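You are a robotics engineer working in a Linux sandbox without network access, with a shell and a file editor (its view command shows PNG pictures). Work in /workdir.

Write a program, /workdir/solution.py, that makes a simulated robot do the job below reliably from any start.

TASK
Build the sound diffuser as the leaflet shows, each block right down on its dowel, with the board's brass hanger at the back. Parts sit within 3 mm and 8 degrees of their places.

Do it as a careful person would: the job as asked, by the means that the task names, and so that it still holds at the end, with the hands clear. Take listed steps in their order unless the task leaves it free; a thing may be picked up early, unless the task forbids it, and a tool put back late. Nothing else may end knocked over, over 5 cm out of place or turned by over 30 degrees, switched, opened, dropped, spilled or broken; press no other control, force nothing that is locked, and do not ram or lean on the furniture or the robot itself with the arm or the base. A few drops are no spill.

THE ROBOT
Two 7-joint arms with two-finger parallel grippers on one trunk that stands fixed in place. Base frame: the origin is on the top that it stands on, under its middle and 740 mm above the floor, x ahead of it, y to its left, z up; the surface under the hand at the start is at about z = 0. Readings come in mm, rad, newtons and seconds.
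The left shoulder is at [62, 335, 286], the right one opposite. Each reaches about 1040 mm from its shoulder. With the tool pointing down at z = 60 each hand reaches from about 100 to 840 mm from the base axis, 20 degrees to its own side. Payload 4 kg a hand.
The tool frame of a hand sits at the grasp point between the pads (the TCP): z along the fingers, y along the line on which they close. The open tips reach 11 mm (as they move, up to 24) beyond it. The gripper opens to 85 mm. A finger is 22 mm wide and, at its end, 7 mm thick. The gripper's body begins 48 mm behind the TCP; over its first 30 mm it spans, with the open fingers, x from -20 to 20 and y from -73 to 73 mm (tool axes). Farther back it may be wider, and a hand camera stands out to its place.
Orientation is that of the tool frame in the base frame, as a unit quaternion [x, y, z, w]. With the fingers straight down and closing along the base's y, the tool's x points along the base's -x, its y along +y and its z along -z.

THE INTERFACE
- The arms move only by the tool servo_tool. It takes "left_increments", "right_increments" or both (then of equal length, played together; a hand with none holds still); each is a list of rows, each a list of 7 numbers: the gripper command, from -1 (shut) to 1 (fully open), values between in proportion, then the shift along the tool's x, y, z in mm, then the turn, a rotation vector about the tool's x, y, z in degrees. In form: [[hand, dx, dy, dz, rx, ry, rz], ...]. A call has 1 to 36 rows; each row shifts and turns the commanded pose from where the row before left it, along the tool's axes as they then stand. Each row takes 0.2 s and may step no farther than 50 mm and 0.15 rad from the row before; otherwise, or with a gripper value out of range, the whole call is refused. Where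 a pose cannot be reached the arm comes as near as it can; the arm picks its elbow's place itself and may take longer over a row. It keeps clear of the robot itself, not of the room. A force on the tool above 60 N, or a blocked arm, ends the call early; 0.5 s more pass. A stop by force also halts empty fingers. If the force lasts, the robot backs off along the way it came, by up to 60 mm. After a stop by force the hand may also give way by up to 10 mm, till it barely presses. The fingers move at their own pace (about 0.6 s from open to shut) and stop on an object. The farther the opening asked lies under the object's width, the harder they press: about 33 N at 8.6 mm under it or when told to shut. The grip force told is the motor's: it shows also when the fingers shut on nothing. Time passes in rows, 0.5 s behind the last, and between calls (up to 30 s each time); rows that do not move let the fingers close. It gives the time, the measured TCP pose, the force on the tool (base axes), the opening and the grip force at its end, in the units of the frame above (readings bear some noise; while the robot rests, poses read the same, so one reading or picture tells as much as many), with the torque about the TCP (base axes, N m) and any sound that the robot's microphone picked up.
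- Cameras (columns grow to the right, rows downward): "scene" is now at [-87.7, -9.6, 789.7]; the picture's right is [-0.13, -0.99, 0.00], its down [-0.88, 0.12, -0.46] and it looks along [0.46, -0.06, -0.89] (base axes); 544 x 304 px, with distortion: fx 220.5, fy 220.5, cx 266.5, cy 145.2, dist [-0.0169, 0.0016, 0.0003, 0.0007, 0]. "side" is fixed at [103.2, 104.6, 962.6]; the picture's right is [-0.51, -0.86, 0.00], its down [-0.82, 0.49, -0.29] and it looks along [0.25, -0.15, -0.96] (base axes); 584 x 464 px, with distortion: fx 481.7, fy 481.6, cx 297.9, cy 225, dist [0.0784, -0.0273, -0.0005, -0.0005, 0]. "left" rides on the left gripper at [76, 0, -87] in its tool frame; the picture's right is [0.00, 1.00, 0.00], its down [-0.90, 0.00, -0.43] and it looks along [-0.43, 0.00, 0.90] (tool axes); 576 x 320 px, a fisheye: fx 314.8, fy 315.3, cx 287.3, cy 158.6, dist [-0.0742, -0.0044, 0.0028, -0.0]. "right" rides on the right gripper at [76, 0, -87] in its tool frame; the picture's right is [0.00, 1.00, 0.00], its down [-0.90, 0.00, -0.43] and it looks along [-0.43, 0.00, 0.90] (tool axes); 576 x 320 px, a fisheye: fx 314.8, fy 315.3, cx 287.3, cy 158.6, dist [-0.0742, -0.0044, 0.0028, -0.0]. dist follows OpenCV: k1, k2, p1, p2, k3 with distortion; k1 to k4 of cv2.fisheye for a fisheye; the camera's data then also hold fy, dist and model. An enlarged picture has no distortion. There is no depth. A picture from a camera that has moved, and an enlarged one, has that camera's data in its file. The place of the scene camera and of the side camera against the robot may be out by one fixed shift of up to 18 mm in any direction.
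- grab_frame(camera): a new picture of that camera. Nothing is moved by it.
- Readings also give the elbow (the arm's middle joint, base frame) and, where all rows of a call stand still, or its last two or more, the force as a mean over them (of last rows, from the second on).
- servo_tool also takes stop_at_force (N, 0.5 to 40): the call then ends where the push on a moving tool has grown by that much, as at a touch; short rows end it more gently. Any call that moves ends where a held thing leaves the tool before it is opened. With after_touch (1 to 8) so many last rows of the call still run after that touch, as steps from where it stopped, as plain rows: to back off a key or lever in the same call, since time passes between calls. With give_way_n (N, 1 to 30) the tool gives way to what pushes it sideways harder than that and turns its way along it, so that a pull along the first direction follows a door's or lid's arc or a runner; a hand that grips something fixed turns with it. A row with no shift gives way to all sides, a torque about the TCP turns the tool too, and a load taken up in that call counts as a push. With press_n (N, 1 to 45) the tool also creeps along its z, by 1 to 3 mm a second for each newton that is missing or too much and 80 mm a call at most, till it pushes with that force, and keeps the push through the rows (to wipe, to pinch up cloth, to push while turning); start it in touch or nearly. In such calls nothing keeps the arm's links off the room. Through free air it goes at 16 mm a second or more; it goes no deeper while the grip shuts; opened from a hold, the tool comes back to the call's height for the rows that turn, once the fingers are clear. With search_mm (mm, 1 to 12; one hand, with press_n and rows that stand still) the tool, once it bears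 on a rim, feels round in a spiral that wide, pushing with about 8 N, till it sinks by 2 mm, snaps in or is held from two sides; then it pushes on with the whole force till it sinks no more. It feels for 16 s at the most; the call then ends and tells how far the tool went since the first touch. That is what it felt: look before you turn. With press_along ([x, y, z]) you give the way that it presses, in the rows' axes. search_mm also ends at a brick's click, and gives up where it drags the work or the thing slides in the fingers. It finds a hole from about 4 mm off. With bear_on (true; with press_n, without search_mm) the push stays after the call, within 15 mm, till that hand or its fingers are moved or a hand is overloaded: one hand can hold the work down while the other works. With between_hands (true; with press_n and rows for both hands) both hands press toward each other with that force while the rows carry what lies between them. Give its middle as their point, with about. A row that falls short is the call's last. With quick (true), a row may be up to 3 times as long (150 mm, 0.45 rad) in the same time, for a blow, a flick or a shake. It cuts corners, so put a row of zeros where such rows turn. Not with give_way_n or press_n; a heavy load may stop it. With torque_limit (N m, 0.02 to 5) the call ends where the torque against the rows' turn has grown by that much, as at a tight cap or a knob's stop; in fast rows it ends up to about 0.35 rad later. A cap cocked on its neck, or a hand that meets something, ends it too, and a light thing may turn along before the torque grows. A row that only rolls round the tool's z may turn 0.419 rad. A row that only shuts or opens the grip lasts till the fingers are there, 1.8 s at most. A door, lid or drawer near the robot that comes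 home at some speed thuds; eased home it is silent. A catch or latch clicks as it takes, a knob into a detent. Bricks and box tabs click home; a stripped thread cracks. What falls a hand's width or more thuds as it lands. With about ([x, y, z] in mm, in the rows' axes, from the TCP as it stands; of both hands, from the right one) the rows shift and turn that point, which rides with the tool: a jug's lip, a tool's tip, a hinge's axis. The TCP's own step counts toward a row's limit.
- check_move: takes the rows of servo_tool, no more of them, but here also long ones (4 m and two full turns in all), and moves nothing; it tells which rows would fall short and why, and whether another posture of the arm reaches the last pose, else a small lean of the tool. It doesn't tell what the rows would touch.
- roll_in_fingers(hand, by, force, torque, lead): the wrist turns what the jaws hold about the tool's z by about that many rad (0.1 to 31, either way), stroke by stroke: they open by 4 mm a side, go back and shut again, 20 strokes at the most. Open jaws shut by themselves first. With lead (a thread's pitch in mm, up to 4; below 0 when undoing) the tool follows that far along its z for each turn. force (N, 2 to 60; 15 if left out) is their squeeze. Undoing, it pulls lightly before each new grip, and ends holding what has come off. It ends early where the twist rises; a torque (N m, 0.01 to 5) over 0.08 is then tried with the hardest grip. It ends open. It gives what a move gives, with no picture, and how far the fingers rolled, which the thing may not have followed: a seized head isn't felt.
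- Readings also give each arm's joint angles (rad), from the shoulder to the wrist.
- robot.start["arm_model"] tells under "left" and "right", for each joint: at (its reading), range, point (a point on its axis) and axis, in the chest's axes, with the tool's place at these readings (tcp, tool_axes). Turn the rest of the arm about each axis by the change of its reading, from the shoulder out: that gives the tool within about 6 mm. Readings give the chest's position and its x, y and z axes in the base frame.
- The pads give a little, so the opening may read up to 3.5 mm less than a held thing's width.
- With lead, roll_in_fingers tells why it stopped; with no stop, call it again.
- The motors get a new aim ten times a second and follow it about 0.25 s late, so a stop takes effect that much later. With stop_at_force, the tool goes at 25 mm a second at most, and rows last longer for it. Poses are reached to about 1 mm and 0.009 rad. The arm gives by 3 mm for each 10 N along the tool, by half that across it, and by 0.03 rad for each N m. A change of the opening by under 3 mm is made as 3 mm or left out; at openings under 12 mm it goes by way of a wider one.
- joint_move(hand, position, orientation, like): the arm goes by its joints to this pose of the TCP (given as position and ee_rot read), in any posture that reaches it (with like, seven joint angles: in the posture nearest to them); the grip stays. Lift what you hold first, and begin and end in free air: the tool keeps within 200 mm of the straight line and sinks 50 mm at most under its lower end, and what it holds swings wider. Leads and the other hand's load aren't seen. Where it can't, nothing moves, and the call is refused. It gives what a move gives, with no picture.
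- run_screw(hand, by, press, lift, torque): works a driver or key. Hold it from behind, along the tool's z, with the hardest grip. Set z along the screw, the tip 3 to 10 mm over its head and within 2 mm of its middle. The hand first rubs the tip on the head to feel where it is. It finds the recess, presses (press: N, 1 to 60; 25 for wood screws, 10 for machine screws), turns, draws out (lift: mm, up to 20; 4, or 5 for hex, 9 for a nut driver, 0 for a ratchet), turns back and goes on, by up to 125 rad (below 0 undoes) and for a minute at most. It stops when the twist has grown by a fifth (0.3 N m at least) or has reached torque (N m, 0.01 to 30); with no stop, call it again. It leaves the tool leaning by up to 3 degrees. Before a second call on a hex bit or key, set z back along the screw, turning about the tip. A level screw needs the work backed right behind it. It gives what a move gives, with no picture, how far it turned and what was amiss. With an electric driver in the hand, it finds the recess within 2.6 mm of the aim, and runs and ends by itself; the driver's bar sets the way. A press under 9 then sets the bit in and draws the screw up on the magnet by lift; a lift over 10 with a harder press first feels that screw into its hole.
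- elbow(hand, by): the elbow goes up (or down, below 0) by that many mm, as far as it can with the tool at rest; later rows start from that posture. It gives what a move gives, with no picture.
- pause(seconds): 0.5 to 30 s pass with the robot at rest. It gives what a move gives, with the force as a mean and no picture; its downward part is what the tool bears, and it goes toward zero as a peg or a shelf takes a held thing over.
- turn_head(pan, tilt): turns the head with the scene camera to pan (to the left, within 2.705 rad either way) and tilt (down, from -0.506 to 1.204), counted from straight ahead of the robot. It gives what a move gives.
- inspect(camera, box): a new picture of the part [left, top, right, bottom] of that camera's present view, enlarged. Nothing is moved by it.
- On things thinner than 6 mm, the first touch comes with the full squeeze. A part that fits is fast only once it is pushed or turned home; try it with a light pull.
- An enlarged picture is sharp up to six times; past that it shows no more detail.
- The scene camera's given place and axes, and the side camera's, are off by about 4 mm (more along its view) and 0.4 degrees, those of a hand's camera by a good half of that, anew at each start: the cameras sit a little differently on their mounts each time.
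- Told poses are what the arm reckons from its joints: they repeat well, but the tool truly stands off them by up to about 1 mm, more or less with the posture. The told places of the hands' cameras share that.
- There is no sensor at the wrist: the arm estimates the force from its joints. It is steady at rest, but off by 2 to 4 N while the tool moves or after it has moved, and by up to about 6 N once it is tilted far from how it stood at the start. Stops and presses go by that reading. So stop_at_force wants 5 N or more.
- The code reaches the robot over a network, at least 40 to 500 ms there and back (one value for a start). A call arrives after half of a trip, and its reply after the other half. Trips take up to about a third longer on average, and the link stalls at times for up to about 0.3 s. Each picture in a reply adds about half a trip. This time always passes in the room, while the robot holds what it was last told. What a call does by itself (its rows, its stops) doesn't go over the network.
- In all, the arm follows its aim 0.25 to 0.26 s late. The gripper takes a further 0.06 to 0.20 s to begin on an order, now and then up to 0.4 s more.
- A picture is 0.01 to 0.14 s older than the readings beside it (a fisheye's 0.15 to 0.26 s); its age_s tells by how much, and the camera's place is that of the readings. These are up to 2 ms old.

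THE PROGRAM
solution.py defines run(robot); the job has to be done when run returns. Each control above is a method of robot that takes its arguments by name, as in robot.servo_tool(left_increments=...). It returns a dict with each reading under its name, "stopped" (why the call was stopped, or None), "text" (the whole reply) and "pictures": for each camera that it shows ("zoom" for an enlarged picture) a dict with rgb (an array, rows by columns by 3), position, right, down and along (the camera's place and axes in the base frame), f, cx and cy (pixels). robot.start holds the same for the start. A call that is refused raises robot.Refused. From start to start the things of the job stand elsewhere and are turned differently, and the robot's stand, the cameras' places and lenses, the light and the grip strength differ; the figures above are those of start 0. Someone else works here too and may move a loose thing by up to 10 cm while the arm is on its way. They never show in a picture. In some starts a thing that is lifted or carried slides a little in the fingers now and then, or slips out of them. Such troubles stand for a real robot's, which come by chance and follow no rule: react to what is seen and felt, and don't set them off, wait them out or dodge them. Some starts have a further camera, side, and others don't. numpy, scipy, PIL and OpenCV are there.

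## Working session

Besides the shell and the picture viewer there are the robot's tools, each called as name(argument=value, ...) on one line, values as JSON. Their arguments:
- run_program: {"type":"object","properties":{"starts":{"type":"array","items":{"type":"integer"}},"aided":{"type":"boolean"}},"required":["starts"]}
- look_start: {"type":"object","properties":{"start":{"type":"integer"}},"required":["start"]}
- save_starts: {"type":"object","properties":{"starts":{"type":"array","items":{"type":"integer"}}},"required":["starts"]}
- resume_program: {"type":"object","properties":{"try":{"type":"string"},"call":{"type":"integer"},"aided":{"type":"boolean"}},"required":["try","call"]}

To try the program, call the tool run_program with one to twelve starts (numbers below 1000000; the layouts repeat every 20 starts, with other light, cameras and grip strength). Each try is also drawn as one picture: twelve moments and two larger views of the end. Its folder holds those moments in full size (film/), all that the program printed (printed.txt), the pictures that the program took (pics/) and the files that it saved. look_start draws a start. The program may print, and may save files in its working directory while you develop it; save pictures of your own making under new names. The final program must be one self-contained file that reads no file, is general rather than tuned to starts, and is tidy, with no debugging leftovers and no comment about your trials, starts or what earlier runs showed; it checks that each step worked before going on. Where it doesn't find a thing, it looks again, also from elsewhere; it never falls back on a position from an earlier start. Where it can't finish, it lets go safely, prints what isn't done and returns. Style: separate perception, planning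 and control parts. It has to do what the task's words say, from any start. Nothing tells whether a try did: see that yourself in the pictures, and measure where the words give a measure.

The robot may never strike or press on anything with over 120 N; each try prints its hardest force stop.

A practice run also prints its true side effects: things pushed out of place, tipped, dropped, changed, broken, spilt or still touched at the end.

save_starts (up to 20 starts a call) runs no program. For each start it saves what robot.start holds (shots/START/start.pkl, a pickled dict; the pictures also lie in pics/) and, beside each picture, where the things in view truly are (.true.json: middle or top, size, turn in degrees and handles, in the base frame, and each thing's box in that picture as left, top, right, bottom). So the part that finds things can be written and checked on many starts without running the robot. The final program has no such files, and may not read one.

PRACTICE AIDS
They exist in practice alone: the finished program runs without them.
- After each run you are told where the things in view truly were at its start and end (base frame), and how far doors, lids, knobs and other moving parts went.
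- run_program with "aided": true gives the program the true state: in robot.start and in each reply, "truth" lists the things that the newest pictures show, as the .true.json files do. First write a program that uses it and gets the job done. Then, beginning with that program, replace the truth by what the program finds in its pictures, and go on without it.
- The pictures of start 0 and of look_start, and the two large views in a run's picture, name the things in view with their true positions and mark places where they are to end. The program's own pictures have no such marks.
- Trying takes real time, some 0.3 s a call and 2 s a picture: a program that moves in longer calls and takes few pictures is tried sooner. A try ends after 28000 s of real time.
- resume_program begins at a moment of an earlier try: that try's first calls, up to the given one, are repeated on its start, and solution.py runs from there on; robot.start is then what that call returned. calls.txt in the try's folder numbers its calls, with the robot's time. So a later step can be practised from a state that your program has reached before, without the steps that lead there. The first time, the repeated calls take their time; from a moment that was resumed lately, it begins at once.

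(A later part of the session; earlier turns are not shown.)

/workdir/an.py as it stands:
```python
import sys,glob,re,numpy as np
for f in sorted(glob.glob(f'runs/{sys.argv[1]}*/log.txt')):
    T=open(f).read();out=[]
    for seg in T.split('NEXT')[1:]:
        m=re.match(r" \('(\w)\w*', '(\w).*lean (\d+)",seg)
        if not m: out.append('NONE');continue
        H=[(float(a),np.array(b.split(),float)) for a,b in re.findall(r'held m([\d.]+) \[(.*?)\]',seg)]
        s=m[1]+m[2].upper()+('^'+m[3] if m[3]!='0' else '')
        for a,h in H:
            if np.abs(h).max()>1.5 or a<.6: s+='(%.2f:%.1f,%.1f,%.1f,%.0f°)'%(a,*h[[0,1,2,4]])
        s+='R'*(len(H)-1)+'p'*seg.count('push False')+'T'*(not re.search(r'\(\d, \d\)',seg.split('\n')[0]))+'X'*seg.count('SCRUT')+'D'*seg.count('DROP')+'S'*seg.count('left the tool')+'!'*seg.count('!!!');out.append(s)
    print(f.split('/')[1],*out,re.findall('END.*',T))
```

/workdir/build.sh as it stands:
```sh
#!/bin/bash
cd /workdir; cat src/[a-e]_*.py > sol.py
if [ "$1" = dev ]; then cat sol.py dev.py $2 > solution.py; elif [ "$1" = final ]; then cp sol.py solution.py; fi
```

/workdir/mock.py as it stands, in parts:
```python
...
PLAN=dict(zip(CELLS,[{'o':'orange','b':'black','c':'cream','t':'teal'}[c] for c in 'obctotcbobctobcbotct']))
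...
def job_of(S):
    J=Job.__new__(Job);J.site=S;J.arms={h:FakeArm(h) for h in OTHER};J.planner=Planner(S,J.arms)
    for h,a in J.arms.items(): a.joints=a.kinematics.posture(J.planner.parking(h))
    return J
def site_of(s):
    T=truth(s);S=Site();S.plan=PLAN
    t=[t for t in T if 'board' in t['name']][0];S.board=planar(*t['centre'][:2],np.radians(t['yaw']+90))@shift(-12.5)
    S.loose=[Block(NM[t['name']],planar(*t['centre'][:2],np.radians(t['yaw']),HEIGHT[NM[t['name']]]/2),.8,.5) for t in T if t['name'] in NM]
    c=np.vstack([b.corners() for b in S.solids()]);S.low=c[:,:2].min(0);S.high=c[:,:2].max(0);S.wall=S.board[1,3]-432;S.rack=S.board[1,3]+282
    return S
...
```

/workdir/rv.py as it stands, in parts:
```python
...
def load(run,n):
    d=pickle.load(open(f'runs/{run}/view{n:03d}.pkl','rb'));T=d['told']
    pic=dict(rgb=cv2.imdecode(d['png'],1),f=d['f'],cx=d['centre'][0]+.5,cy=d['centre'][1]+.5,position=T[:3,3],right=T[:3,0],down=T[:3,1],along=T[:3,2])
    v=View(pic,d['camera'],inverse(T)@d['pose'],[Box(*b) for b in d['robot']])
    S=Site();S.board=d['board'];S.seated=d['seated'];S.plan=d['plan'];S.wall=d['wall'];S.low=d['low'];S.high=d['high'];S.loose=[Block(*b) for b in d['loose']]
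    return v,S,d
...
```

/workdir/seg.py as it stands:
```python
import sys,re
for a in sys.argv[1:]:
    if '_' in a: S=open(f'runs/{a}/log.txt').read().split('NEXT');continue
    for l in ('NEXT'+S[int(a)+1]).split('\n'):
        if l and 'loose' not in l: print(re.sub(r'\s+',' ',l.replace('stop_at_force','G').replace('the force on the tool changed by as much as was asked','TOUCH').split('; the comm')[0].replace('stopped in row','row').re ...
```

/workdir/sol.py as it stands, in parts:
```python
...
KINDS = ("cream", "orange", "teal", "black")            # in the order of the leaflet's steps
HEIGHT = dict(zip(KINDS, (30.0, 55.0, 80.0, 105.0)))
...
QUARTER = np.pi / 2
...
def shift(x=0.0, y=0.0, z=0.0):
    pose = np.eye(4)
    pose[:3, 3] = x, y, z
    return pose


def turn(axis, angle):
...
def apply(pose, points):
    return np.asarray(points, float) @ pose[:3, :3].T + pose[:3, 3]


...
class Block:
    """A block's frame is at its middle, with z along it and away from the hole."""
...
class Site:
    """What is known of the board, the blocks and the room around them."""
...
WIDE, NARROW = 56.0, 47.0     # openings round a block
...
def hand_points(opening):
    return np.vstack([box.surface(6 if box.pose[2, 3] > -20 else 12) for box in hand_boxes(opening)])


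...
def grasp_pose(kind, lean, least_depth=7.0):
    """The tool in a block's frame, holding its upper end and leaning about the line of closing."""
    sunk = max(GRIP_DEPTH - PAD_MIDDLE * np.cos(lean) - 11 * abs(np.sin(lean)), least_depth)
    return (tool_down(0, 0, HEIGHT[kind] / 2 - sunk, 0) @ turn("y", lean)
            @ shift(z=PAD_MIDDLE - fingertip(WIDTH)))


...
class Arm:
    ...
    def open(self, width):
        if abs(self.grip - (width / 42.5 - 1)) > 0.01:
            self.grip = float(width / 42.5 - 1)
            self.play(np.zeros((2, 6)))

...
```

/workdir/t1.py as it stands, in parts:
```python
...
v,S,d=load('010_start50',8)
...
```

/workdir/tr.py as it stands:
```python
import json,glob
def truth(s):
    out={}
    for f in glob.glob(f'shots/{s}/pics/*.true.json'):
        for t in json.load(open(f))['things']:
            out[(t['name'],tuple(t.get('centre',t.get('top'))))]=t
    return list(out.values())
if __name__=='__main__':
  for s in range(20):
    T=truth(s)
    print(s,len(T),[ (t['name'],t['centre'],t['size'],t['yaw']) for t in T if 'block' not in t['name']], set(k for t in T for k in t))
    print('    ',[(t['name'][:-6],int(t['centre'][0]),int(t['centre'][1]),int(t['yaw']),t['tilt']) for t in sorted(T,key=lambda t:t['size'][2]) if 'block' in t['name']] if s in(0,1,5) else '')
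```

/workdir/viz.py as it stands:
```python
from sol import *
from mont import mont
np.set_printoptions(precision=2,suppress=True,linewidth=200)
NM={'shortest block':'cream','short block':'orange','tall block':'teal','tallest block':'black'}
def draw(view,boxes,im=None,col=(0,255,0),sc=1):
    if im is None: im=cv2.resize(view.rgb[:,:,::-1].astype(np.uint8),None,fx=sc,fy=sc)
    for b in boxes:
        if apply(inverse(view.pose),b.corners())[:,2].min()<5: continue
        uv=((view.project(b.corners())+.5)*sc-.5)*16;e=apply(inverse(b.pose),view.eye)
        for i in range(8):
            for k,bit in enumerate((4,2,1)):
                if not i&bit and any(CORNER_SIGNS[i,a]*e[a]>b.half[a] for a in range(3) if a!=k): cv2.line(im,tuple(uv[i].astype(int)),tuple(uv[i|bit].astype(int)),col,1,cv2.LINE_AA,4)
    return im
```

run_program(starts=[62,70,53,54,55,57,58,69], aided=true)

```text
start 62: the program ran to its end; ended at 899 s after 408 calls; force stops 0; side effects: none; picture: runs/011_start62/film.png
truly, at the start (base frame, mm): dowel board middle [406.0, -238.0, 16.0], turned -90.0 degrees; short block middle [310.0, -5.0, 28.0], turned 86.0 degrees; tallest block middle [456.0, -3.0, 53.0], turned 85.0 degrees; shortest block middle [125.0, -21.0, 15.0], turned 90.0 degrees; tall block middle [371.0, 15.0, 40.0], turned 84.0 degrees; short block middle [244.0, -140.0, 28.0], turned 97.0 degrees; tall block middle [372.0, -43.0, 40.0], turned 83.0 degrees; shortest block middle [250.0, -15.0, 15.0], turned 110.0 degrees; tallest block middle [467.0, -75.0, 53.0], turned 111.0 degrees; short block middle [213.0, -317.0, 28.0], turned 59.0 degrees; tallest block middle [452.0, -401.0, 53.0], turned 60.0 degrees; shortest block middle [144.0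, -293.0, 15.0], turned 115.0 degrees; tall block middle [378.0, -399.0, 40.0], turned 87.0 degrees; short block middle [301.0, -451.0, 28.0], turned 105.0 degrees; tallest block middle [469.0, -483.0, 53.0], turned 95.0 degrees; shortest block middle [226.0, -455.0, 15.0], turned 80.0 degrees
truly, at the end (base frame, mm): dowel board middle [406.0, -238.0, 16.0], turned -90.0 degrees; short block middle [374.0, -238.0, 46.0], turned 89.0 degrees; tallest block middle [414.0, -239.0, 71.0], turned 90.0 degrees; shortest block middle [415.0, -199.0, 33.0], turned 90.0 degrees; tall block middle [334.0, -237.0, 58.0], turned 89.0 degrees; short block middle [454.0, -159.0, 46.0], turned 89.0 degrees; tall block middle [375.0, -198.0, 58.0], turned 90.0 degrees; shortest block middle [375.0, -158.0, 33.0], turned 90.0 degrees; tallest block middle [335.0, -157.0, 71.0], turned 89.0 degrees; short block middle [335.0, -197.0, 46.0], turned 89.0 degrees; tallest block middle [414.0, -319.0, 71.0], turned 89.0 degrees; shortest block middle [454.0, -239.0, 33.0], turned 89.0 degrees; tall block middle [415.0, -159.0, 58.0], turned 180.0 degrees; short block middle [413.0, -279.0, 46.0], turned 179.0 degrees; tallest block middle [455.0, -199.0, 71.0], turned 179.0 degrees; shortest block middle [334.0, -278.0, 33.0], turned 89.0 degrees
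The diffuser is built.

start 70: the program ran to its end; ended at 776 s after 297 calls; force stops 0; side effects: none; picture: runs/011_start70/film.png
truly, at the start (base frame, mm): dowel board middle [352.0, -327.0, 16.0], turned -87.0 degrees; short block middle [337.0, -78.0, 28.0], turned 88.0 degrees; tallest block middle [462.0, -83.0, 53.0], turned 70.0 degrees; shortest block middle [232.0, -73.0, 15.0], turned 54.0 degrees; tall block middle [395.0, -83.0, 40.0], turned 105.0 degrees; short block middle [300.0, -148.0, 28.0], turned 119.0 degrees; tall block middle [423.0, -148.0, 40.0], turned 88.0 degrees; shortest block middle [125.0, -229.0, 15.0], turned 69.0 degrees; tallest block middle [486.0, -152.0, 53.0], turned 97.0 degrees; short block middle [303.0, -496.0, 28.0], turned 89.0 degrees; tallest block middle [447.0, -507.0, 53.0], turned 63.0 degrees; shortest block middle [138.0, -405.0, 15.0], turned 107.0 degrees; tall block middle [375.0, -510.0, 40.0], turned 90.0 degrees; short block middle [299.0, -577.0, 28.0], turned 68.0 degrees; tallest block middle [438.0, -582.0, 53.0], turned 92.0 degrees; shortest block middle [105.0, -492.0, 15.0], turned 64.0 degrees
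truly, at the end (base frame, mm): dowel board middle [352.0, -327.0, 16.0], turned -87.0 degrees; short block middle [396.0, -245.0, 46.0], turned 2.0 degrees; tallest block middle [360.0, -327.0, 71.0], turned 3.0 degrees; shortest block middle [317.0, -249.0, 33.0], turned 3.0 degrees; tall block middle [356.0, -247.0, 58.0], turned 93.0 degrees; short block middle [279.0, -290.0, 46.0], turned 92.0 degrees; tall block middle [283.0, -410.0, 58.0], turned -177.0 degrees; shortest block middle [399.0, -325.0, 33.0], turned 93.0 degrees; tallest block middle [398.0, -285.0, 71.0], turned 93.0 degrees; short block middle [361.0, -366.0, 46.0], turned 92.0 degrees; tallest block middle [322.0, -368.0, 71.0], turned 92.0 degrees; shortest block middle [282.0, -371.0, 33.0], turned -88.0 degrees; tall block middle [318.0, -289.0, 58.0], turned 93.0 degrees; short block middle [320.0, -329.0, 46.0], turned 93.0 degrees; tallest block middle [363.0, -406.0, 71.0], turned 92.0 degrees; shortest block middle [358.0, -287.0, 33.0], turned 93.0 degrees
The diffuser is built.

start 53: the program ran to its end; ended at 753 s after 320 calls; force stops 0; side effects: none; picture: runs/011_start53/film.png
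truly, at the start (base frame, mm): dowel board middle [373.0, -37.0, 16.0], turned -93.0 degrees; short block middle [308.0, 248.0, 28.0], turned 94.0 degrees; tallest block middle [478.0, 214.0, 53.0], turned 83.0 degrees; shortest block middle [305.0, 135.0, 15.0], turned 5.0 degrees; tall block middle [396.0, 211.0, 40.0], turned 106.0 degrees; short block middle [179.0, 20.0, 28.0], turned 61.0 degrees; tall block middle [372.0, 119.0, 40.0], turned 92.0 degrees; shortest block middle [247.0, 173.0, 15.0], turned 94.0 degrees; tallest block middle [444.0, 143.0, 53.0], turned -61.0 degrees; short block middle [307.0, -212.0, 28.0], turned 87.0 degrees; tallest block middle [479.0, -198.0, 53.0], turned 110.0 degrees; shortest block middle [206.0, -195.0, 15.0], turned 86.0 degrees; tall block middle [378.0, -201.0, 40.0], turned 112.0 degrees; short block middle [300.0, -285.0, 28.0], turned 84.0 degrees; tallest block middle [493.0, -273.0, 53.0], turned 104.0 degrees; shortest block middle [235.0, -282.0, 15.0], turned 105.0 degrees
truly, at the end (base frame, mm): dowel board middle [373.0, -37.0, 16.0], turned -93.0 degrees; short block middle [416.0, -119.0, 46.0], turned 86.0 degrees; tallest block middle [423.0, 1.0, 71.0], turned 87.0 degrees; shortest block middle [384.0, 3.0, 33.0], turned -3.0 degrees; tall block middle [344.0, 5.0, 58.0], turned 86.0 degrees; short block middle [303.0, 8.0, 46.0], turned 87.0 degrees; tall block middle [386.0, 42.0, 58.0], turned 86.0 degrees; shortest block middle [346.0, 45.0, 33.0], turned 87.0 degrees; tallest block middle [381.0, -38.0, 71.0], turned -93.0 degrees; short block middle [379.0, -77.0, 46.0], turned 87.0 degrees; tallest block middle [306.0, 47.0, 71.0], turned 177.0 degrees; shortest block middle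 [299.0, -72.0, 33.0], turned 86.0 degrees; tall block middle [301.0, -33.0, 58.0], turned 177.0 degrees; short block middle [341.0, -34.0, 46.0], turned 86.0 degrees; tallest block middle [338.0, -75.0, 71.0], turned 176.0 degrees; shortest block middle [336.0, -114.0, 33.0], turned 86.0 degrees
The diffuser is built.

start 54: the program ran to its end; ended at 665 s after 289 calls; force stops 0; side effects: none; picture: runs/011_start54/film.png
truly, at the start (base frame, mm): dowel board middle [329.0, -19.0, 16.0], turned -90.0 degrees; short block middle [317.0, 241.0, 28.0], turned 105.0 degrees; tallest block middle [470.0, 219.0, 53.0], turned 102.0 degrees; shortest block middle [207.0, 229.0, 15.0], turned 79.0 degrees; tall block middle [405.0, 208.0, 40.0], turned 82.0 degrees; short block middle [302.0, 145.0, 28.0], turned 81.0 degrees; tall block middle [365.0, 143.0, 40.0], turned 93.0 degrees; shortest block middle [210.0, 167.0, 15.0], turned 97.0 degrees; tallest block middle [480.0, 108.0, 53.0], turned 125.0 degrees; short block middle [301.0, -205.0, 28.0], turned 99.0 degrees; tallest block middle [486.0, -86.0, 53.0], turned 111.0 degrees; shortest block middle [142.0, -81.0, 15.0], turned 94.0 degrees; tall block middle [365.0, -190.0, 40.0], turned 102.0 degrees; short block middle [171.0, -198.0, 28.0], turned 63.0 degrees; tallest block middle [445.0, -174.0, 53.0], turned 88.0 degrees; shortest block middle [242.0, -272.0, 15.0], turned 59.0 degrees
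truly, at the end (base frame, mm): dowel board middle [329.0, -19.0, 16.0], turned -90.0 degrees; short block middle [257.0, 21.0, 46.0], turned 90.0 degrees; tallest block middle [377.0, 21.0, 71.0], turned 90.0 degrees; shortest block middle [297.0, -100.0, 33.0], turned -179.0 degrees; tall block middle [337.0, 60.0, 58.0], turned 90.0 degrees; short block middle [377.0, 61.0, 46.0], turned 90.0 degrees; tall block middle [297.0, 21.0, 58.0], turned 90.0 degrees; shortest block middle [337.0, 21.0, 33.0], turned 90.0 degrees; tallest block middle [257.0, 61.0, 71.0], turned 90.0 degrees; short block middle [337.0, -59.0, 46.0], turned 90.0 degrees; tallest block middle [337.0, -20.0, 71.0], turned 90.0 degrees; shortest block middle [257.0, -60.0, 33.0], turned 90.0 degrees; tall block middle [257.0, -99.0, 58.0], turned 90.0 degrees; short block middle [297.0, -19.0, 46.0], turned 90.0 degrees; tallest block middle [297.0, -59.0, 71.0], turned 90.0 degrees; shortest block middle [377.0, -19.0, 33.0], turned 90.0 degrees
The diffuser is built.

start 55: the program ran to its end; ended at 776 s after 295 calls; force stops 0; side effects: none; picture: runs/011_start55/film.png
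truly, at the start (base frame, mm): dowel board middle [319.0, -33.0, 16.0], turned -93.0 degrees; short block middle [301.0, 220.0, 28.0], turned 106.0 degrees; tallest block middle [462.0, 220.0, 53.0], turned 58.0 degrees; shortest block middle [203.0, 225.0, 15.0], turned 76.0 degrees; tall block middle [367.0, 229.0, 40.0], turned 79.0 degrees; short block middle [362.0, 151.0, 28.0], turned 92.0 degrees; tall block middle [420.0, 144.0, 40.0], turned 105.0 degrees; shortest block middle [162.0, 85.0, 15.0], turned 64.0 degrees; tallest block middle [486.0, 93.0, 53.0], turned 100.0 degrees; short block middle [307.0, -201.0, 28.0], turned 88.0 degrees; tallest block middle [492.0, -150.0, 53.0], turned 108.0 degrees; shortest block middle [244.0, -193.0, 15.0], turned 108.0 degrees; tall block middle [388.0, -200.0, 40.0], turned 98.0 degrees; short block middle [309.0, -263.0, 28.0], turned 76.0 degrees; tallest block middle [482.0, -248.0, 53.0], turned 121.0 degrees; shortest block middle [186.0, -266.0, 15.0], turned 61.0 degrees
truly, at the end (base frame, mm): dowel board middle [319.0, -33.0, 16.0], turned -93.0 degrees; short block middle [371.0, 44.0, 46.0], turned -4.0 degrees; tallest block middle [327.0, -34.0, 71.0], turned -3.0 degrees; shortest block middle [329.0, 6.0, 33.0], turned 177.0 degrees; tall block middle [288.0, 8.0, 58.0], turned 87.0 degrees; short block middle [249.0, 11.0, 46.0], turned 87.0 degrees; tall block middle [331.0, 46.0, 58.0], turned 86.0 degrees; shortest block middle [291.0, 49.0, 33.0], turned 87.0 degrees; tallest block middle [369.0, 4.0, 71.0], turned 87.0 degrees; short block middle [324.0, -74.0, 46.0], turned 87.0 degrees; tallest block middle [251.0, 50.0, 71.0], turned 177.0 degrees; shortest block middle [245.0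, -69.0, 33.0], turned 86.0 degrees; tall block middle [364.0, -76.0, 58.0], turned 86.0 degrees; short block middle [362.0, -115.0, 46.0], turned 87.0 degrees; tallest block middle [285.0, -71.0, 71.0], turned 176.0 degrees; shortest block middle [366.0, -35.0, 33.0], turned 87.0 degrees
The diffuser is built.

start 57: the program ran to its end; ended at 863 s after 383 calls; force stops 0; side effects: none; picture: runs/011_start57/film.png
truly, at the start (base frame, mm): dowel board middle [297.0, -29.0, 16.0], turned -88.0 degrees; short block middle [239.0, 233.0, 28.0], turned 85.0 degrees; tallest block middle [390.0, 209.0, 53.0], turned 91.0 degrees; shortest block middle [100.0, 153.0, 15.0], turned 82.0 degrees; tall block middle [328.0, 235.0, 40.0], turned 80.0 degrees; short block middle [257.0, 164.0, 28.0], turned 91.0 degrees; tall block middle [326.0, 159.0, 40.0], turned 93.0 degrees; shortest block middle [181.0, 165.0, 15.0], turned 126.0 degrees; tallest block middle [407.0, 139.0, 53.0], turned 70.0 degrees; short block middle [258.0, -206.0, 28.0], turned 95.0 degrees; tallest block middle [445.0, -202.0, 53.0], turned 95.0 degrees; shortest block middle [145.0, -176.0, 15.0], turned 77.0 degrees; tall block middle [319.0, -199.0, 40.0], turned 99.0 degrees; short block middle [238.0, -279.0, 28.0], turned 94.0 degrees; tallest block middle [420.0, -274.0, 53.0], turned 111.0 degrees; shortest block middle [75.0, -178.0, 15.0], turned 71.0 degrees
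truly, at the end (base frame, mm): dowel board middle [297.0, -29.0, 16.0], turned -88.0 degrees; short block middle [223.0, 9.0, 46.0], turned 92.0 degrees; tallest block middle [221.0, 48.0, 71.0], turned 93.0 degrees; shortest block middle [261.0, 50.0, 33.0], turned 92.0 degrees; tall block middle [347.0, -67.0, 58.0], turned 2.0 degrees; short block middle [341.0, 54.0, 46.0], turned 92.0 degrees; tall block middle [302.0, 51.0, 58.0], turned 92.0 degrees; shortest block middle [303.0, 11.0, 33.0], turned 92.0 degrees; tallest block middle [343.0, 13.0, 71.0], turned 93.0 degrees; short block middle [306.0, -68.0, 46.0], turned 92.0 degrees; tallest block middle [304.0, -29.0, 71.0], turned 93.0 degrees; shortest block middle [268.0, -110.0, 33.0], turned 92.0 degrees; tall block middle [225.0, -32.0, 58.0], turned 92.0 degrees; short block middle [265.0, -30.0, 46.0], turned 92.0 degrees; tallest block middle [308.0, -108.0, 71.0], turned -177.0 degrees; shortest block middle [344.0, -27.0, 33.0], turned 92.0 degrees
The diffuser is not finished: it takes too many steps.

start 58: the program ran to its end; ended at 646 s after 278 calls; force stops 0; side effects: none; picture: runs/011_start58/film.png
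truly, at the start (base frame, mm): dowel board middle [400.0, -31.0, 16.0], turned -91.0 degrees; short block middle [301.0, 232.0, 28.0], turned 110.0 degrees; tallest block middle [436.0, 222.0, 53.0], turned 71.0 degrees; shortest block middle [162.0, 162.0, 15.0], turned 87.0 degrees; tall block middle [372.0, 230.0, 40.0], turned -115.0 degrees; short block middle [313.0, 162.0, 28.0], turned 85.0 degrees; tall block middle [370.0, 128.0, 40.0], turned 92.0 degrees; shortest block middle [190.0, 76.0, 15.0], turned 59.0 degrees; tallest block middle [436.0, 124.0, 53.0], turned 102.0 degrees; short block middle [242.0, -128.0, 28.0], turned 92.0 degrees; tallest block middle [466.0, -195.0, 53.0], turned 95.0 degrees; shortest block middle [139.0, -169.0, 15.0], turned 88.0 degrees; tall block middle [390.0, -189.0, 40.0], turned -170.0 degrees; short block middle [303.0, -241.0, 28.0], turned 70.0 degrees; tallest block middle [506.0, -291.0, 53.0], turned 96.0 degrees; shortest block middle [237.0, -241.0, 15.0], turned 105.0 degrees
truly, at the end (base frame, mm): dowel board middle [400.0, -31.0, 16.0], turned -91.0 degrees; short block middle [367.0, -30.0, 46.0], turned 89.0 degrees; tallest block middle [329.0, 51.0, 71.0], turned 89.0 degrees; shortest block middle [369.0, 49.0, 33.0], turned -1.0 degrees; tall block middle [446.0, -72.0, 58.0], turned 179.0 degrees; short block middle [448.0, 48.0, 46.0], turned -1.0 degrees; tall block middle [409.0, 49.0, 58.0], turned 89.0 degrees; shortest block middle [408.0, 9.0, 33.0], turned 89.0 degrees; tallest block middle [448.0, 8.0, 71.0], turned 88.0 degrees; short block middle [406.0, -71.0, 46.0], turned 89.0 degrees; tallest block middle [367.0, -71.0, 71.0], turned 89.0 degrees; shortest block middle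 [365.0, -110.0, 33.0], turned 89.0 degrees; tall block middle [326.0, -110.0, 58.0], turned 178.0 degrees; short block middle [328.0, 10.0, 46.0], turned 89.0 degrees; tallest block middle [408.0, -32.0, 71.0], turned 88.0 degrees; shortest block middle [447.0, -32.0, 33.0], turned 179.0 degrees
The diffuser is built.

start 69: the program ran to its end; ended at 1033 s after 369 calls; force stops 0; side effects: none; picture: runs/011_start69/film.png
truly, at the start (base frame, mm): dowel board middle [373.0, -80.0, 16.0], turned -90.0 degrees; short block middle [302.0, 154.0, 28.0], turned 81.0 degrees; tallest block middle [439.0, 155.0, 53.0], turned 119.0 degrees; shortest block middle [151.0, 61.0, 15.0], turned 101.0 degrees; tall block middle [373.0, 162.0, 40.0], turned 87.0 degrees; short block middle [306.0, 96.0, 28.0], turned 88.0 degrees; tall block middle [365.0, 83.0, 40.0], turned 86.0 degrees; shortest block middle [230.0, 88.0, 15.0], turned 111.0 degrees; tallest block middle [447.0, 77.0, 53.0], turned 76.0 degrees; short block middle [303.0, -249.0, 28.0], turned 40.0 degrees; tallest block middle [440.0, -252.0, 53.0], turned 75.0 degrees; shortest block middle [166.0, -227.0, 15.0], turned 84.0 degrees; tall block middle [378.0, -249.0, 40.0], turned 87.0 degrees; short block middle [294.0, -332.0, 28.0], turned 71.0 degrees; tallest block middle [479.0, -330.0, 53.0], turned 96.0 degrees; shortest block middle [184.0, -332.0, 15.0], turned 88.0 degrees
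truly, at the end (base frame, mm): dowel board middle [373.0, -79.0, 16.0], turned -90.0 degrees; short block middle [302.0, 154.0, 28.0], turned 81.0 degrees; tallest block middle [439.0, 155.0, 53.0], turned 119.0 degrees; shortest block middle [421.0, -79.0, 33.0], turned -1.0 degrees; tall block middle [373.0, 162.0, 40.0], turned 87.0 degrees; short block middle [306.0, 96.0, 28.0], turned 88.0 degrees; tall block middle [365.0, 83.0, 40.0], turned 86.0 degrees; shortest block middle [380.0, -39.0, 33.0], turned 90.0 degrees; tallest block middle [447.0, 77.0, 53.0], turned 76.0 degrees; short block middle [341.0, -79.0, 46.0], turned 90.0 degrees; tallest block middle [440.0, -252.0, 53.0], turned 75.0 degrees; shortest block middle [340.0, 1.0, 33.0], turned -180.0 degrees; tall block middle [378.0, -249.0, 40.0], turned 87.0 degrees; short block middle [174.0, -180.0, 19.0], turned 0.0 degrees; tallest block middle [479.0, -330.0, 53.0], turned 96.0 degrees; shortest block middle [300.0, -119.0, 33.0], turned 90.0 degrees
The diffuser is not finished: it takes too many steps.
```

```bash
cd /workdir && python an.py 011; grep -H '!!!\|REFUSED' runs/011*/log.txt | sed 's/runs.011_start//; s/.log.txt//' | cut -c1-200 | uniq -c | head -40; python seg.py 011_start69 7 8 9 10 11 | grep 'NEXT\|SCRUT'| sed 's/array//g' | cut -c1-200
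```

```text
011_start53 cR! cL cL cR^20 cL^20 cL oL oL oL^10 oL^10 oR(0.82:-0.1,-0.6,13.3,-0°) tR tR tR tRXSS! tR tR bR bR bR bR bLX ['END real 1036 cpu 77']
011_start54 cL(0.78:-1.0,-0.6,-0.5,2°) cL cL^10 cL^30Rp cR^30(0.83:0.1,-0.2,2.6,-0°) oR oR oR oR oL^10 tL tL tR tR tR bR bR bR bR bLX ['END real 965 cpu 61']
011_start55 cL^10 cL cL^30 cL^20 cR^30(0.83:0.0,0.4,-3.4,-0°)Rp oR oR(0.84:-0.2,0.8,4.1,-0°) oR^10 oR(0.85:-1.8,0.0,0.7,0°) oR^10(0.85:-0.2,0.0,2.5,-0°) tR tR tR tR tR bR(0.86:0.7,0.8,3.1,-0°) bR bRRp bR(0.86:-0.1,-0.4,4.6,-0°)Rp bLX ['END real 1082 cpu 66']
011_start57 cR cR^20 cR^20! cL^20 cR^40 tRT cR^40 oR oR oL oL oR tR tR tR tR tR bR bR(0.90:1.1,-0.0,0.2,2°)Rp bR bR bRX bRT bRT bRT oR bR bR bR! ['END real 1199 cpu 91']
011_start58 cL cL(0.84:-0.1,-0.8,4.4,0°) cL^10 cL^20 cR^30 oR oR oR oR oR(0.86:-0.4,-0.8,12.3,0°) tR tR tR tR tR bR bR bR bR(0.85:-1.9,0.2,3.6,-0°) bRX ['END real 926 cpu 59']
011_start62 cL cL cR^30 cR^20 oR^30(0.91:-1.6,0.8,-0.4,-0°)T cR^40RRRpppppppppppppX! cR^20 oR oR oR oR oL tL tL tR tR tR bR bRRp bR bR bRX bRT oR(0.85:-0.4,-0.2,1.8,0°) bRX ['END real 1235 cpu 76']
011_start69 cR cR(0.76:-1.8,0.2,0.4,0°) cR^30 cR^30(0.85:-2.4,0.2,0.3,-0°) cR^30 oR oR oR^10XSS! oL^105(0.88:-1.6,-0.4,-0.3,-0°)T oL^105TX oL^105(0.87:-2.8,-0.6,0.6,0°)T oL^105TX oL^105(0.88:-1.8,-0.4,-0.1,0°)T oL^105TX oL^105(0.88:-2.4,-0.3,0.2,-0°)T oL^105TX oL^105(0.89:-2.4,-0.4,-0.3,-0°)T oL^105TX oL^105(0.89:-2.4,-0.3,0.2,-0°)T oL^105TX cL^10(0.83:-0.6,-0.2,1.6,-0°) oL^105(0.88:-2.6,-0.3,-0.2,0°)T oL^105TX oL^105(0.88:-2.3,-0.2,1.2,0°)T oL^105TX oL^105(0.86:-2.8,-0.3,1.0,-0°)T oL^105TX cL^10(0.82:-0.9,-0.3,2.2,0°) oL^105(0.88:-2.4,-0.2,0.0,0°)T oL^105TX! ['END real 1327 cpu 155']
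011_start70 cR cR cR^30 cR^30(0.88:0.0,0.2,2.3,0°)X! cR^40 oR oR oR oL oL tR tR tR^10 tR^10 tR bR bR bR bR bRX ['END real 1068 cpu 61']
      1 53:!!! Setback the fingers did not close on the part
      1 53:!!! Setback the right arm did not arrive (stopped in row 4 (right hand): the held thing left the tool; the commanded pose is now the measured one)
      1 57:!!! Setback the fingers did not close on the part
      1 57:!!! Stuck it takes too many steps
      1 62:!!! Setback a block did not go down on its dowel
      1 69:!!! Setback the right arm did not arrive (stopped (right hand): the held thing left the tool; the commanded pose is now the measured one)
      1 69:!!! Stuck it takes too many steps
      1 70:!!! Setback a block does not seem to sit right
NEXT ('orange', 'right', ([ 295.2, -332. , 27.5]), (1, 3), 'cost 1.4 lean 10', 56.0)
 SCRUT [ 295.8 -328.5] 5 lack [0, 0, 0, 0] seated 7 ('orange', ([ 320.2, -243.2, 19. ]), ([61., 79., -0.]), '0.71')
NEXT ('orange', 'left', ([ 320.2, -243.2, 19. ]), ([ 172., -180., 19.]), 'cost 5.7 lean 105', 56.0)
NEXT ('orange', 'left', ([ 172., -180., 19.]), ([ 172., -180., 19.]), 'cost 1.7 lean 105', 56.0)
 SCRUT [ 172. -180.] 5 lack [0, 0, 0, 0] seated 7 ('orange', ([ 174.4, -179.3, 19. ]), ([-100., -0., -0.]), '0.68')
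NEXT ('orange', 'left', ([ 174.4, -179.3, 19. ]), ([ 172., -180., 19.]), 'cost 4.0 lean 105', 56.0)
NEXT ('orange', 'left', ([ 172., -180., 19.]), ([ 172., -180., 19.]), 'cost 1.7 lean 105', 56.0)
 SCRUT [ 172. -180.] 5 lack [0, 0, 0, 0] seated 7 ('orange', ([ 174.6, -178.2, 19. ]), ([-100., 0., -0.]), '0.69')
```

```bash
cd /workdir && python - <<'E'
import glob,pickle,numpy as np
L={}
for run in sorted(glob.glob('runs/0[01][019]_*')):
    s=int(run.split('start')[1])%20
    for f in sorted(glob.glob(run+'/view*.pkl'))[:45]:
        d=pickle.load(open(f,'rb'))
        if len(d['loose'])==20 and not d['seated']: L[s]={k:d[k] for k in('board','loose','wall','low','high')}
print(sorted(L));pickle.dump(L,open('layouts.pkl','wb'))
for s,d in sorted(L.items()): y=d['board'][1,3];print(s,d['wall'] and round(d['wall']-y),(d['low']-[0,y]).round(),(d['high']-[0,y]).round(),end=' | ')
E
python - <<'E'
s=open('/workdir/mock.py').read()
a=s.index('def site_of');b=s.index('def tag')
s=s[:a]+'''LAY=pickle.load(open('layouts.pkl','rb'))
def site_of(s):
    d=LAY[s];S=Site();S.plan=PLAN;S.board=d['board'];S.loose=[Block(*b) for b in d['loose']];S.low=d['low'];S.high=d['high'];S.wall=d['wall'] or S.board[1,3]-435;S.rack=S.high[1]+5
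    return S
'''+s[b:]
open('/workdir/mock.py','w').write(s)
E
echo; python seg.py 011_start62 5 | head -40
```

```text
[0, 1, 2, 3, 4, 7, 8, 9, 10, 11, 13, 14, 15, 16, 17, 18, 19]
0 -450 [ 122. -411.] [517. 293.] | 1 -438 [ 143. -388.] [495. 300.] | 2 -431 [ 106. -349.] [493. 275.] | 3 -438 [ 164. -385.] [530. 286.] | 4 -438 [ 105. -409.] [532. 320.] | 7 -440 [ 123. -353.] [509. 277.] | 8 -447 [ 100. -428.] [509. 270.] | 9 -433 [ 131. -380.] [516. 262.] | 10 -438 [  80. -382.] [520. 281.] | 11 -431 [  86. -352.] [507. 304.] | 13 -436 [ 150. -372.] [516. 305.] | 14 -449 [ 121. -395.] [530. 283.] | 15 -439 [ 137. -329.] [515. 284.] | 16 -439 [  83. -343.] [506. 305.] | 17 -445 [  49. -381.] [465. 286.] | 18 -441 [ 121. -368.] [528. 288.] | 19 -439 [  47. -415.] [468. 279.] | 
NEXT ('cream', 'right', array([ 142.6, -293.4, 15. ]), (0, 2), 'cost 18.0 lean 40', 56.0)
 #96 245s joint r [ 151.1 -289.7 164.9] F [ 1.1 -2.1 1. ] w 46.7 
 #97 246s servo r [ 151. -289.5 164.8] F [ 1.2 -2.5 1.6] w 55.7 
 #98 look right pic 31
 #99 253s servo r [ 152.5 -289.9 34.1] F [ 0.3 -0.9 1.3] w 55.7 G 
 #100 254s servo r [ 152.6 -289.9 34.2] F [ 0.3 -0.7 1.3] w 38.1 
 #101 256s servo r [ 152.9 -289.6 155. ] F [ 1.1 -1.5 0.3] w 38.1 
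 #102 260s joint r [ 462.6 -239.7 155.3] F [-0.2 -2. 1.4] w 38.1 
 #103 look right pic 32
 held m0.90 [-0.7 0.4 -1. -0. 0. -0. ]
 board True 0.77 [ 393.5 -238.4 -0.5]
 #104 262s servo r [ 462.4 -238.8 153.7] F [ 0.3 -3.3 -2.1] w 38.1 G row 2 (right): TOUCH
 #105 262s servo r [ 462.6 -238.8 159.6] F [ 0.2 -1.6 -1.3] w 38.1 
 push False [ 0.2 0.5 -0.2] [ -0.3 -0.2 108.6]
 #106 263s servo r [ 462.5 -238.9 159.1] F [ 0. -0.9 -1.1] w 38.1 
 #107 look right pic 33
 held m0.89 [-0.1 0. 0.2 -0. 0. -0. ]
 board True 0.77 [ 393.5 -238.4 -0.4]
 #108 266s servo r [ 463.8 -237.6 149.7] F [-0.6 -2.4 3.6] w 38.1 G row 2 (right): TOUCH
 #109 266s servo r [ 463.4 -237.7 154.2] F [-0.3 -1.7 0.1] w 38.1 
 push False [-0.3 -0.4 0.4] [ 0.3 0.8 103.1]
 #110 268s servo r [ 464. -238.3 149.6] F [ 0.7 -2.6 0.7] w 38.1 G row 2 (right): TOUCH
 #111 269s servo r [ 463.8 -238.2 153.7] F [-0.3 -2.7 0.3] w 38.1 
 push False [ 0.4 0.1 -0.2] [ -0.4 -0.7 102.6]
 #112 271s servo r [ 462.2 -236.8 143.6] F [ 0.8 -3.3 1.1] w 38.1 G row 2 (right): TOUCH
 #113 272s servo r [ 462.2 -237. 148.7] F [ 1.5 -3.5 0.6] w 38.1 
 push False [ 0. 0.1 -0.2] [ 0.2 0.5 97.6]
 #114 273s servo r [ 461.9 -239.6 140.9] F [-0.5 -2.4 1.8] w 38.1 G row 2 (right): TOUCH
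 #115 274s servo r [ 462.3 -239.4 146.5] F [ 0.5 -2.2 -0.4] w 38.1 
 push False [ 0.1 -0.2 0.3] [ 0.3 0.2 95.4]
 #116 275s servo r [ 463.6 -239.7 141. ] F [-1.1 -3.5 1.7] w 38.1 G row 2 (right): TOUCH
 #117 276s servo r [ 464.1 -239.6 144.9] F [-0.4 -2.6 0.7] w 38.1 
 push False [-0.2 -0.2 -0.1] [-0.1 -0. 93.8]
 #118 277s servo r [ 463.9 -239.5 154.6] F [ 0.5 -1.5 -0.8] w 38.1 
 #119 look right pic 34
 held m0.90 [-0.2 0.4 0. 0. -0. -0. ]
 board True 0.78 [ 393.5 -238.4 -0.6]
 #120 280s servo r [ 463.5 -238.1 139.3] F [-0.9 -1.4 2.2] w 38.1 G row 3 (right): TOUCH
 #121 280s servo r [ 463.3 -238.6 144. ] F [ 0.1 -1.7 0.1] w 38.1 
 push False [-0.2 -0.1 0.1] [ 0. -0.2 93. ]
```

```bash
cd /workdir && ./build.sh && cat > t2.py <<'E'
from mock import *
S=site_of(9);J=job_of(S);P=J.planner
print(J.arms['left'].kinematics.limits.T,J.arms['left'].kinematics.hand,J.arms['left'].kinematics.upper,J.arms['left'].kinematics.fore)
# table clearance of the hand as a function of tilt and TCP height
for kind in KINDS:
    out=[]
    for lean in range(-75,76,15):
        g=grasp_pose(kind,np.radians(lean),10)
        st=shift(z=HEIGHT[kind]/2)@g
        ly=min([shift(z=19)@turn('y',s*QUARTER)@g for s in(1,-1)],key=tilt)
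        out.append('%d:%.0f/%.0f'%(lean,apply(st,hand_points(NARROW))[:,2].min(),apply(ly,hand_points(NARROW))[:,2].min()))
    print(kind,*out)
E
python t2.py
```

```text
[[-3.05 -2.2  -3.05  0.03 -3.05 -2.04 -3.05]
 [ 3.05  2.2   3.05  2.53  3.05  2.04  3.05]] 309.500021543445 420.7848264198096 314.4069479481726
cream -75:-51/10 -60:-16/8 -45:7/6 -30:9/6 -15:11/-8 0:12/-82 15:11/-52 30:9/-17 45:7/6 60:7/8 75:-7/10
orange -75:-26/10 -60:9/8 -45:32/6 -30:34/6 -15:36/-8 0:37/-82 15:36/-52 30:34/-17 45:32/6 60:32/8 75:18/10
teal -75:-1/10 -60:34/8 -45:57/6 -30:59/6 -15:61/-8 0:62/-82 15:61/-52 30:59/-17 45:57/6 60:57/8 75:43/10
black -75:24/10 -60:59/8 -45:82/6 -30:84/6 -15:86/-8 0:87/-82 15:86/-52 30:84/-17 45:82/6 60:82/8 75:68/10
```

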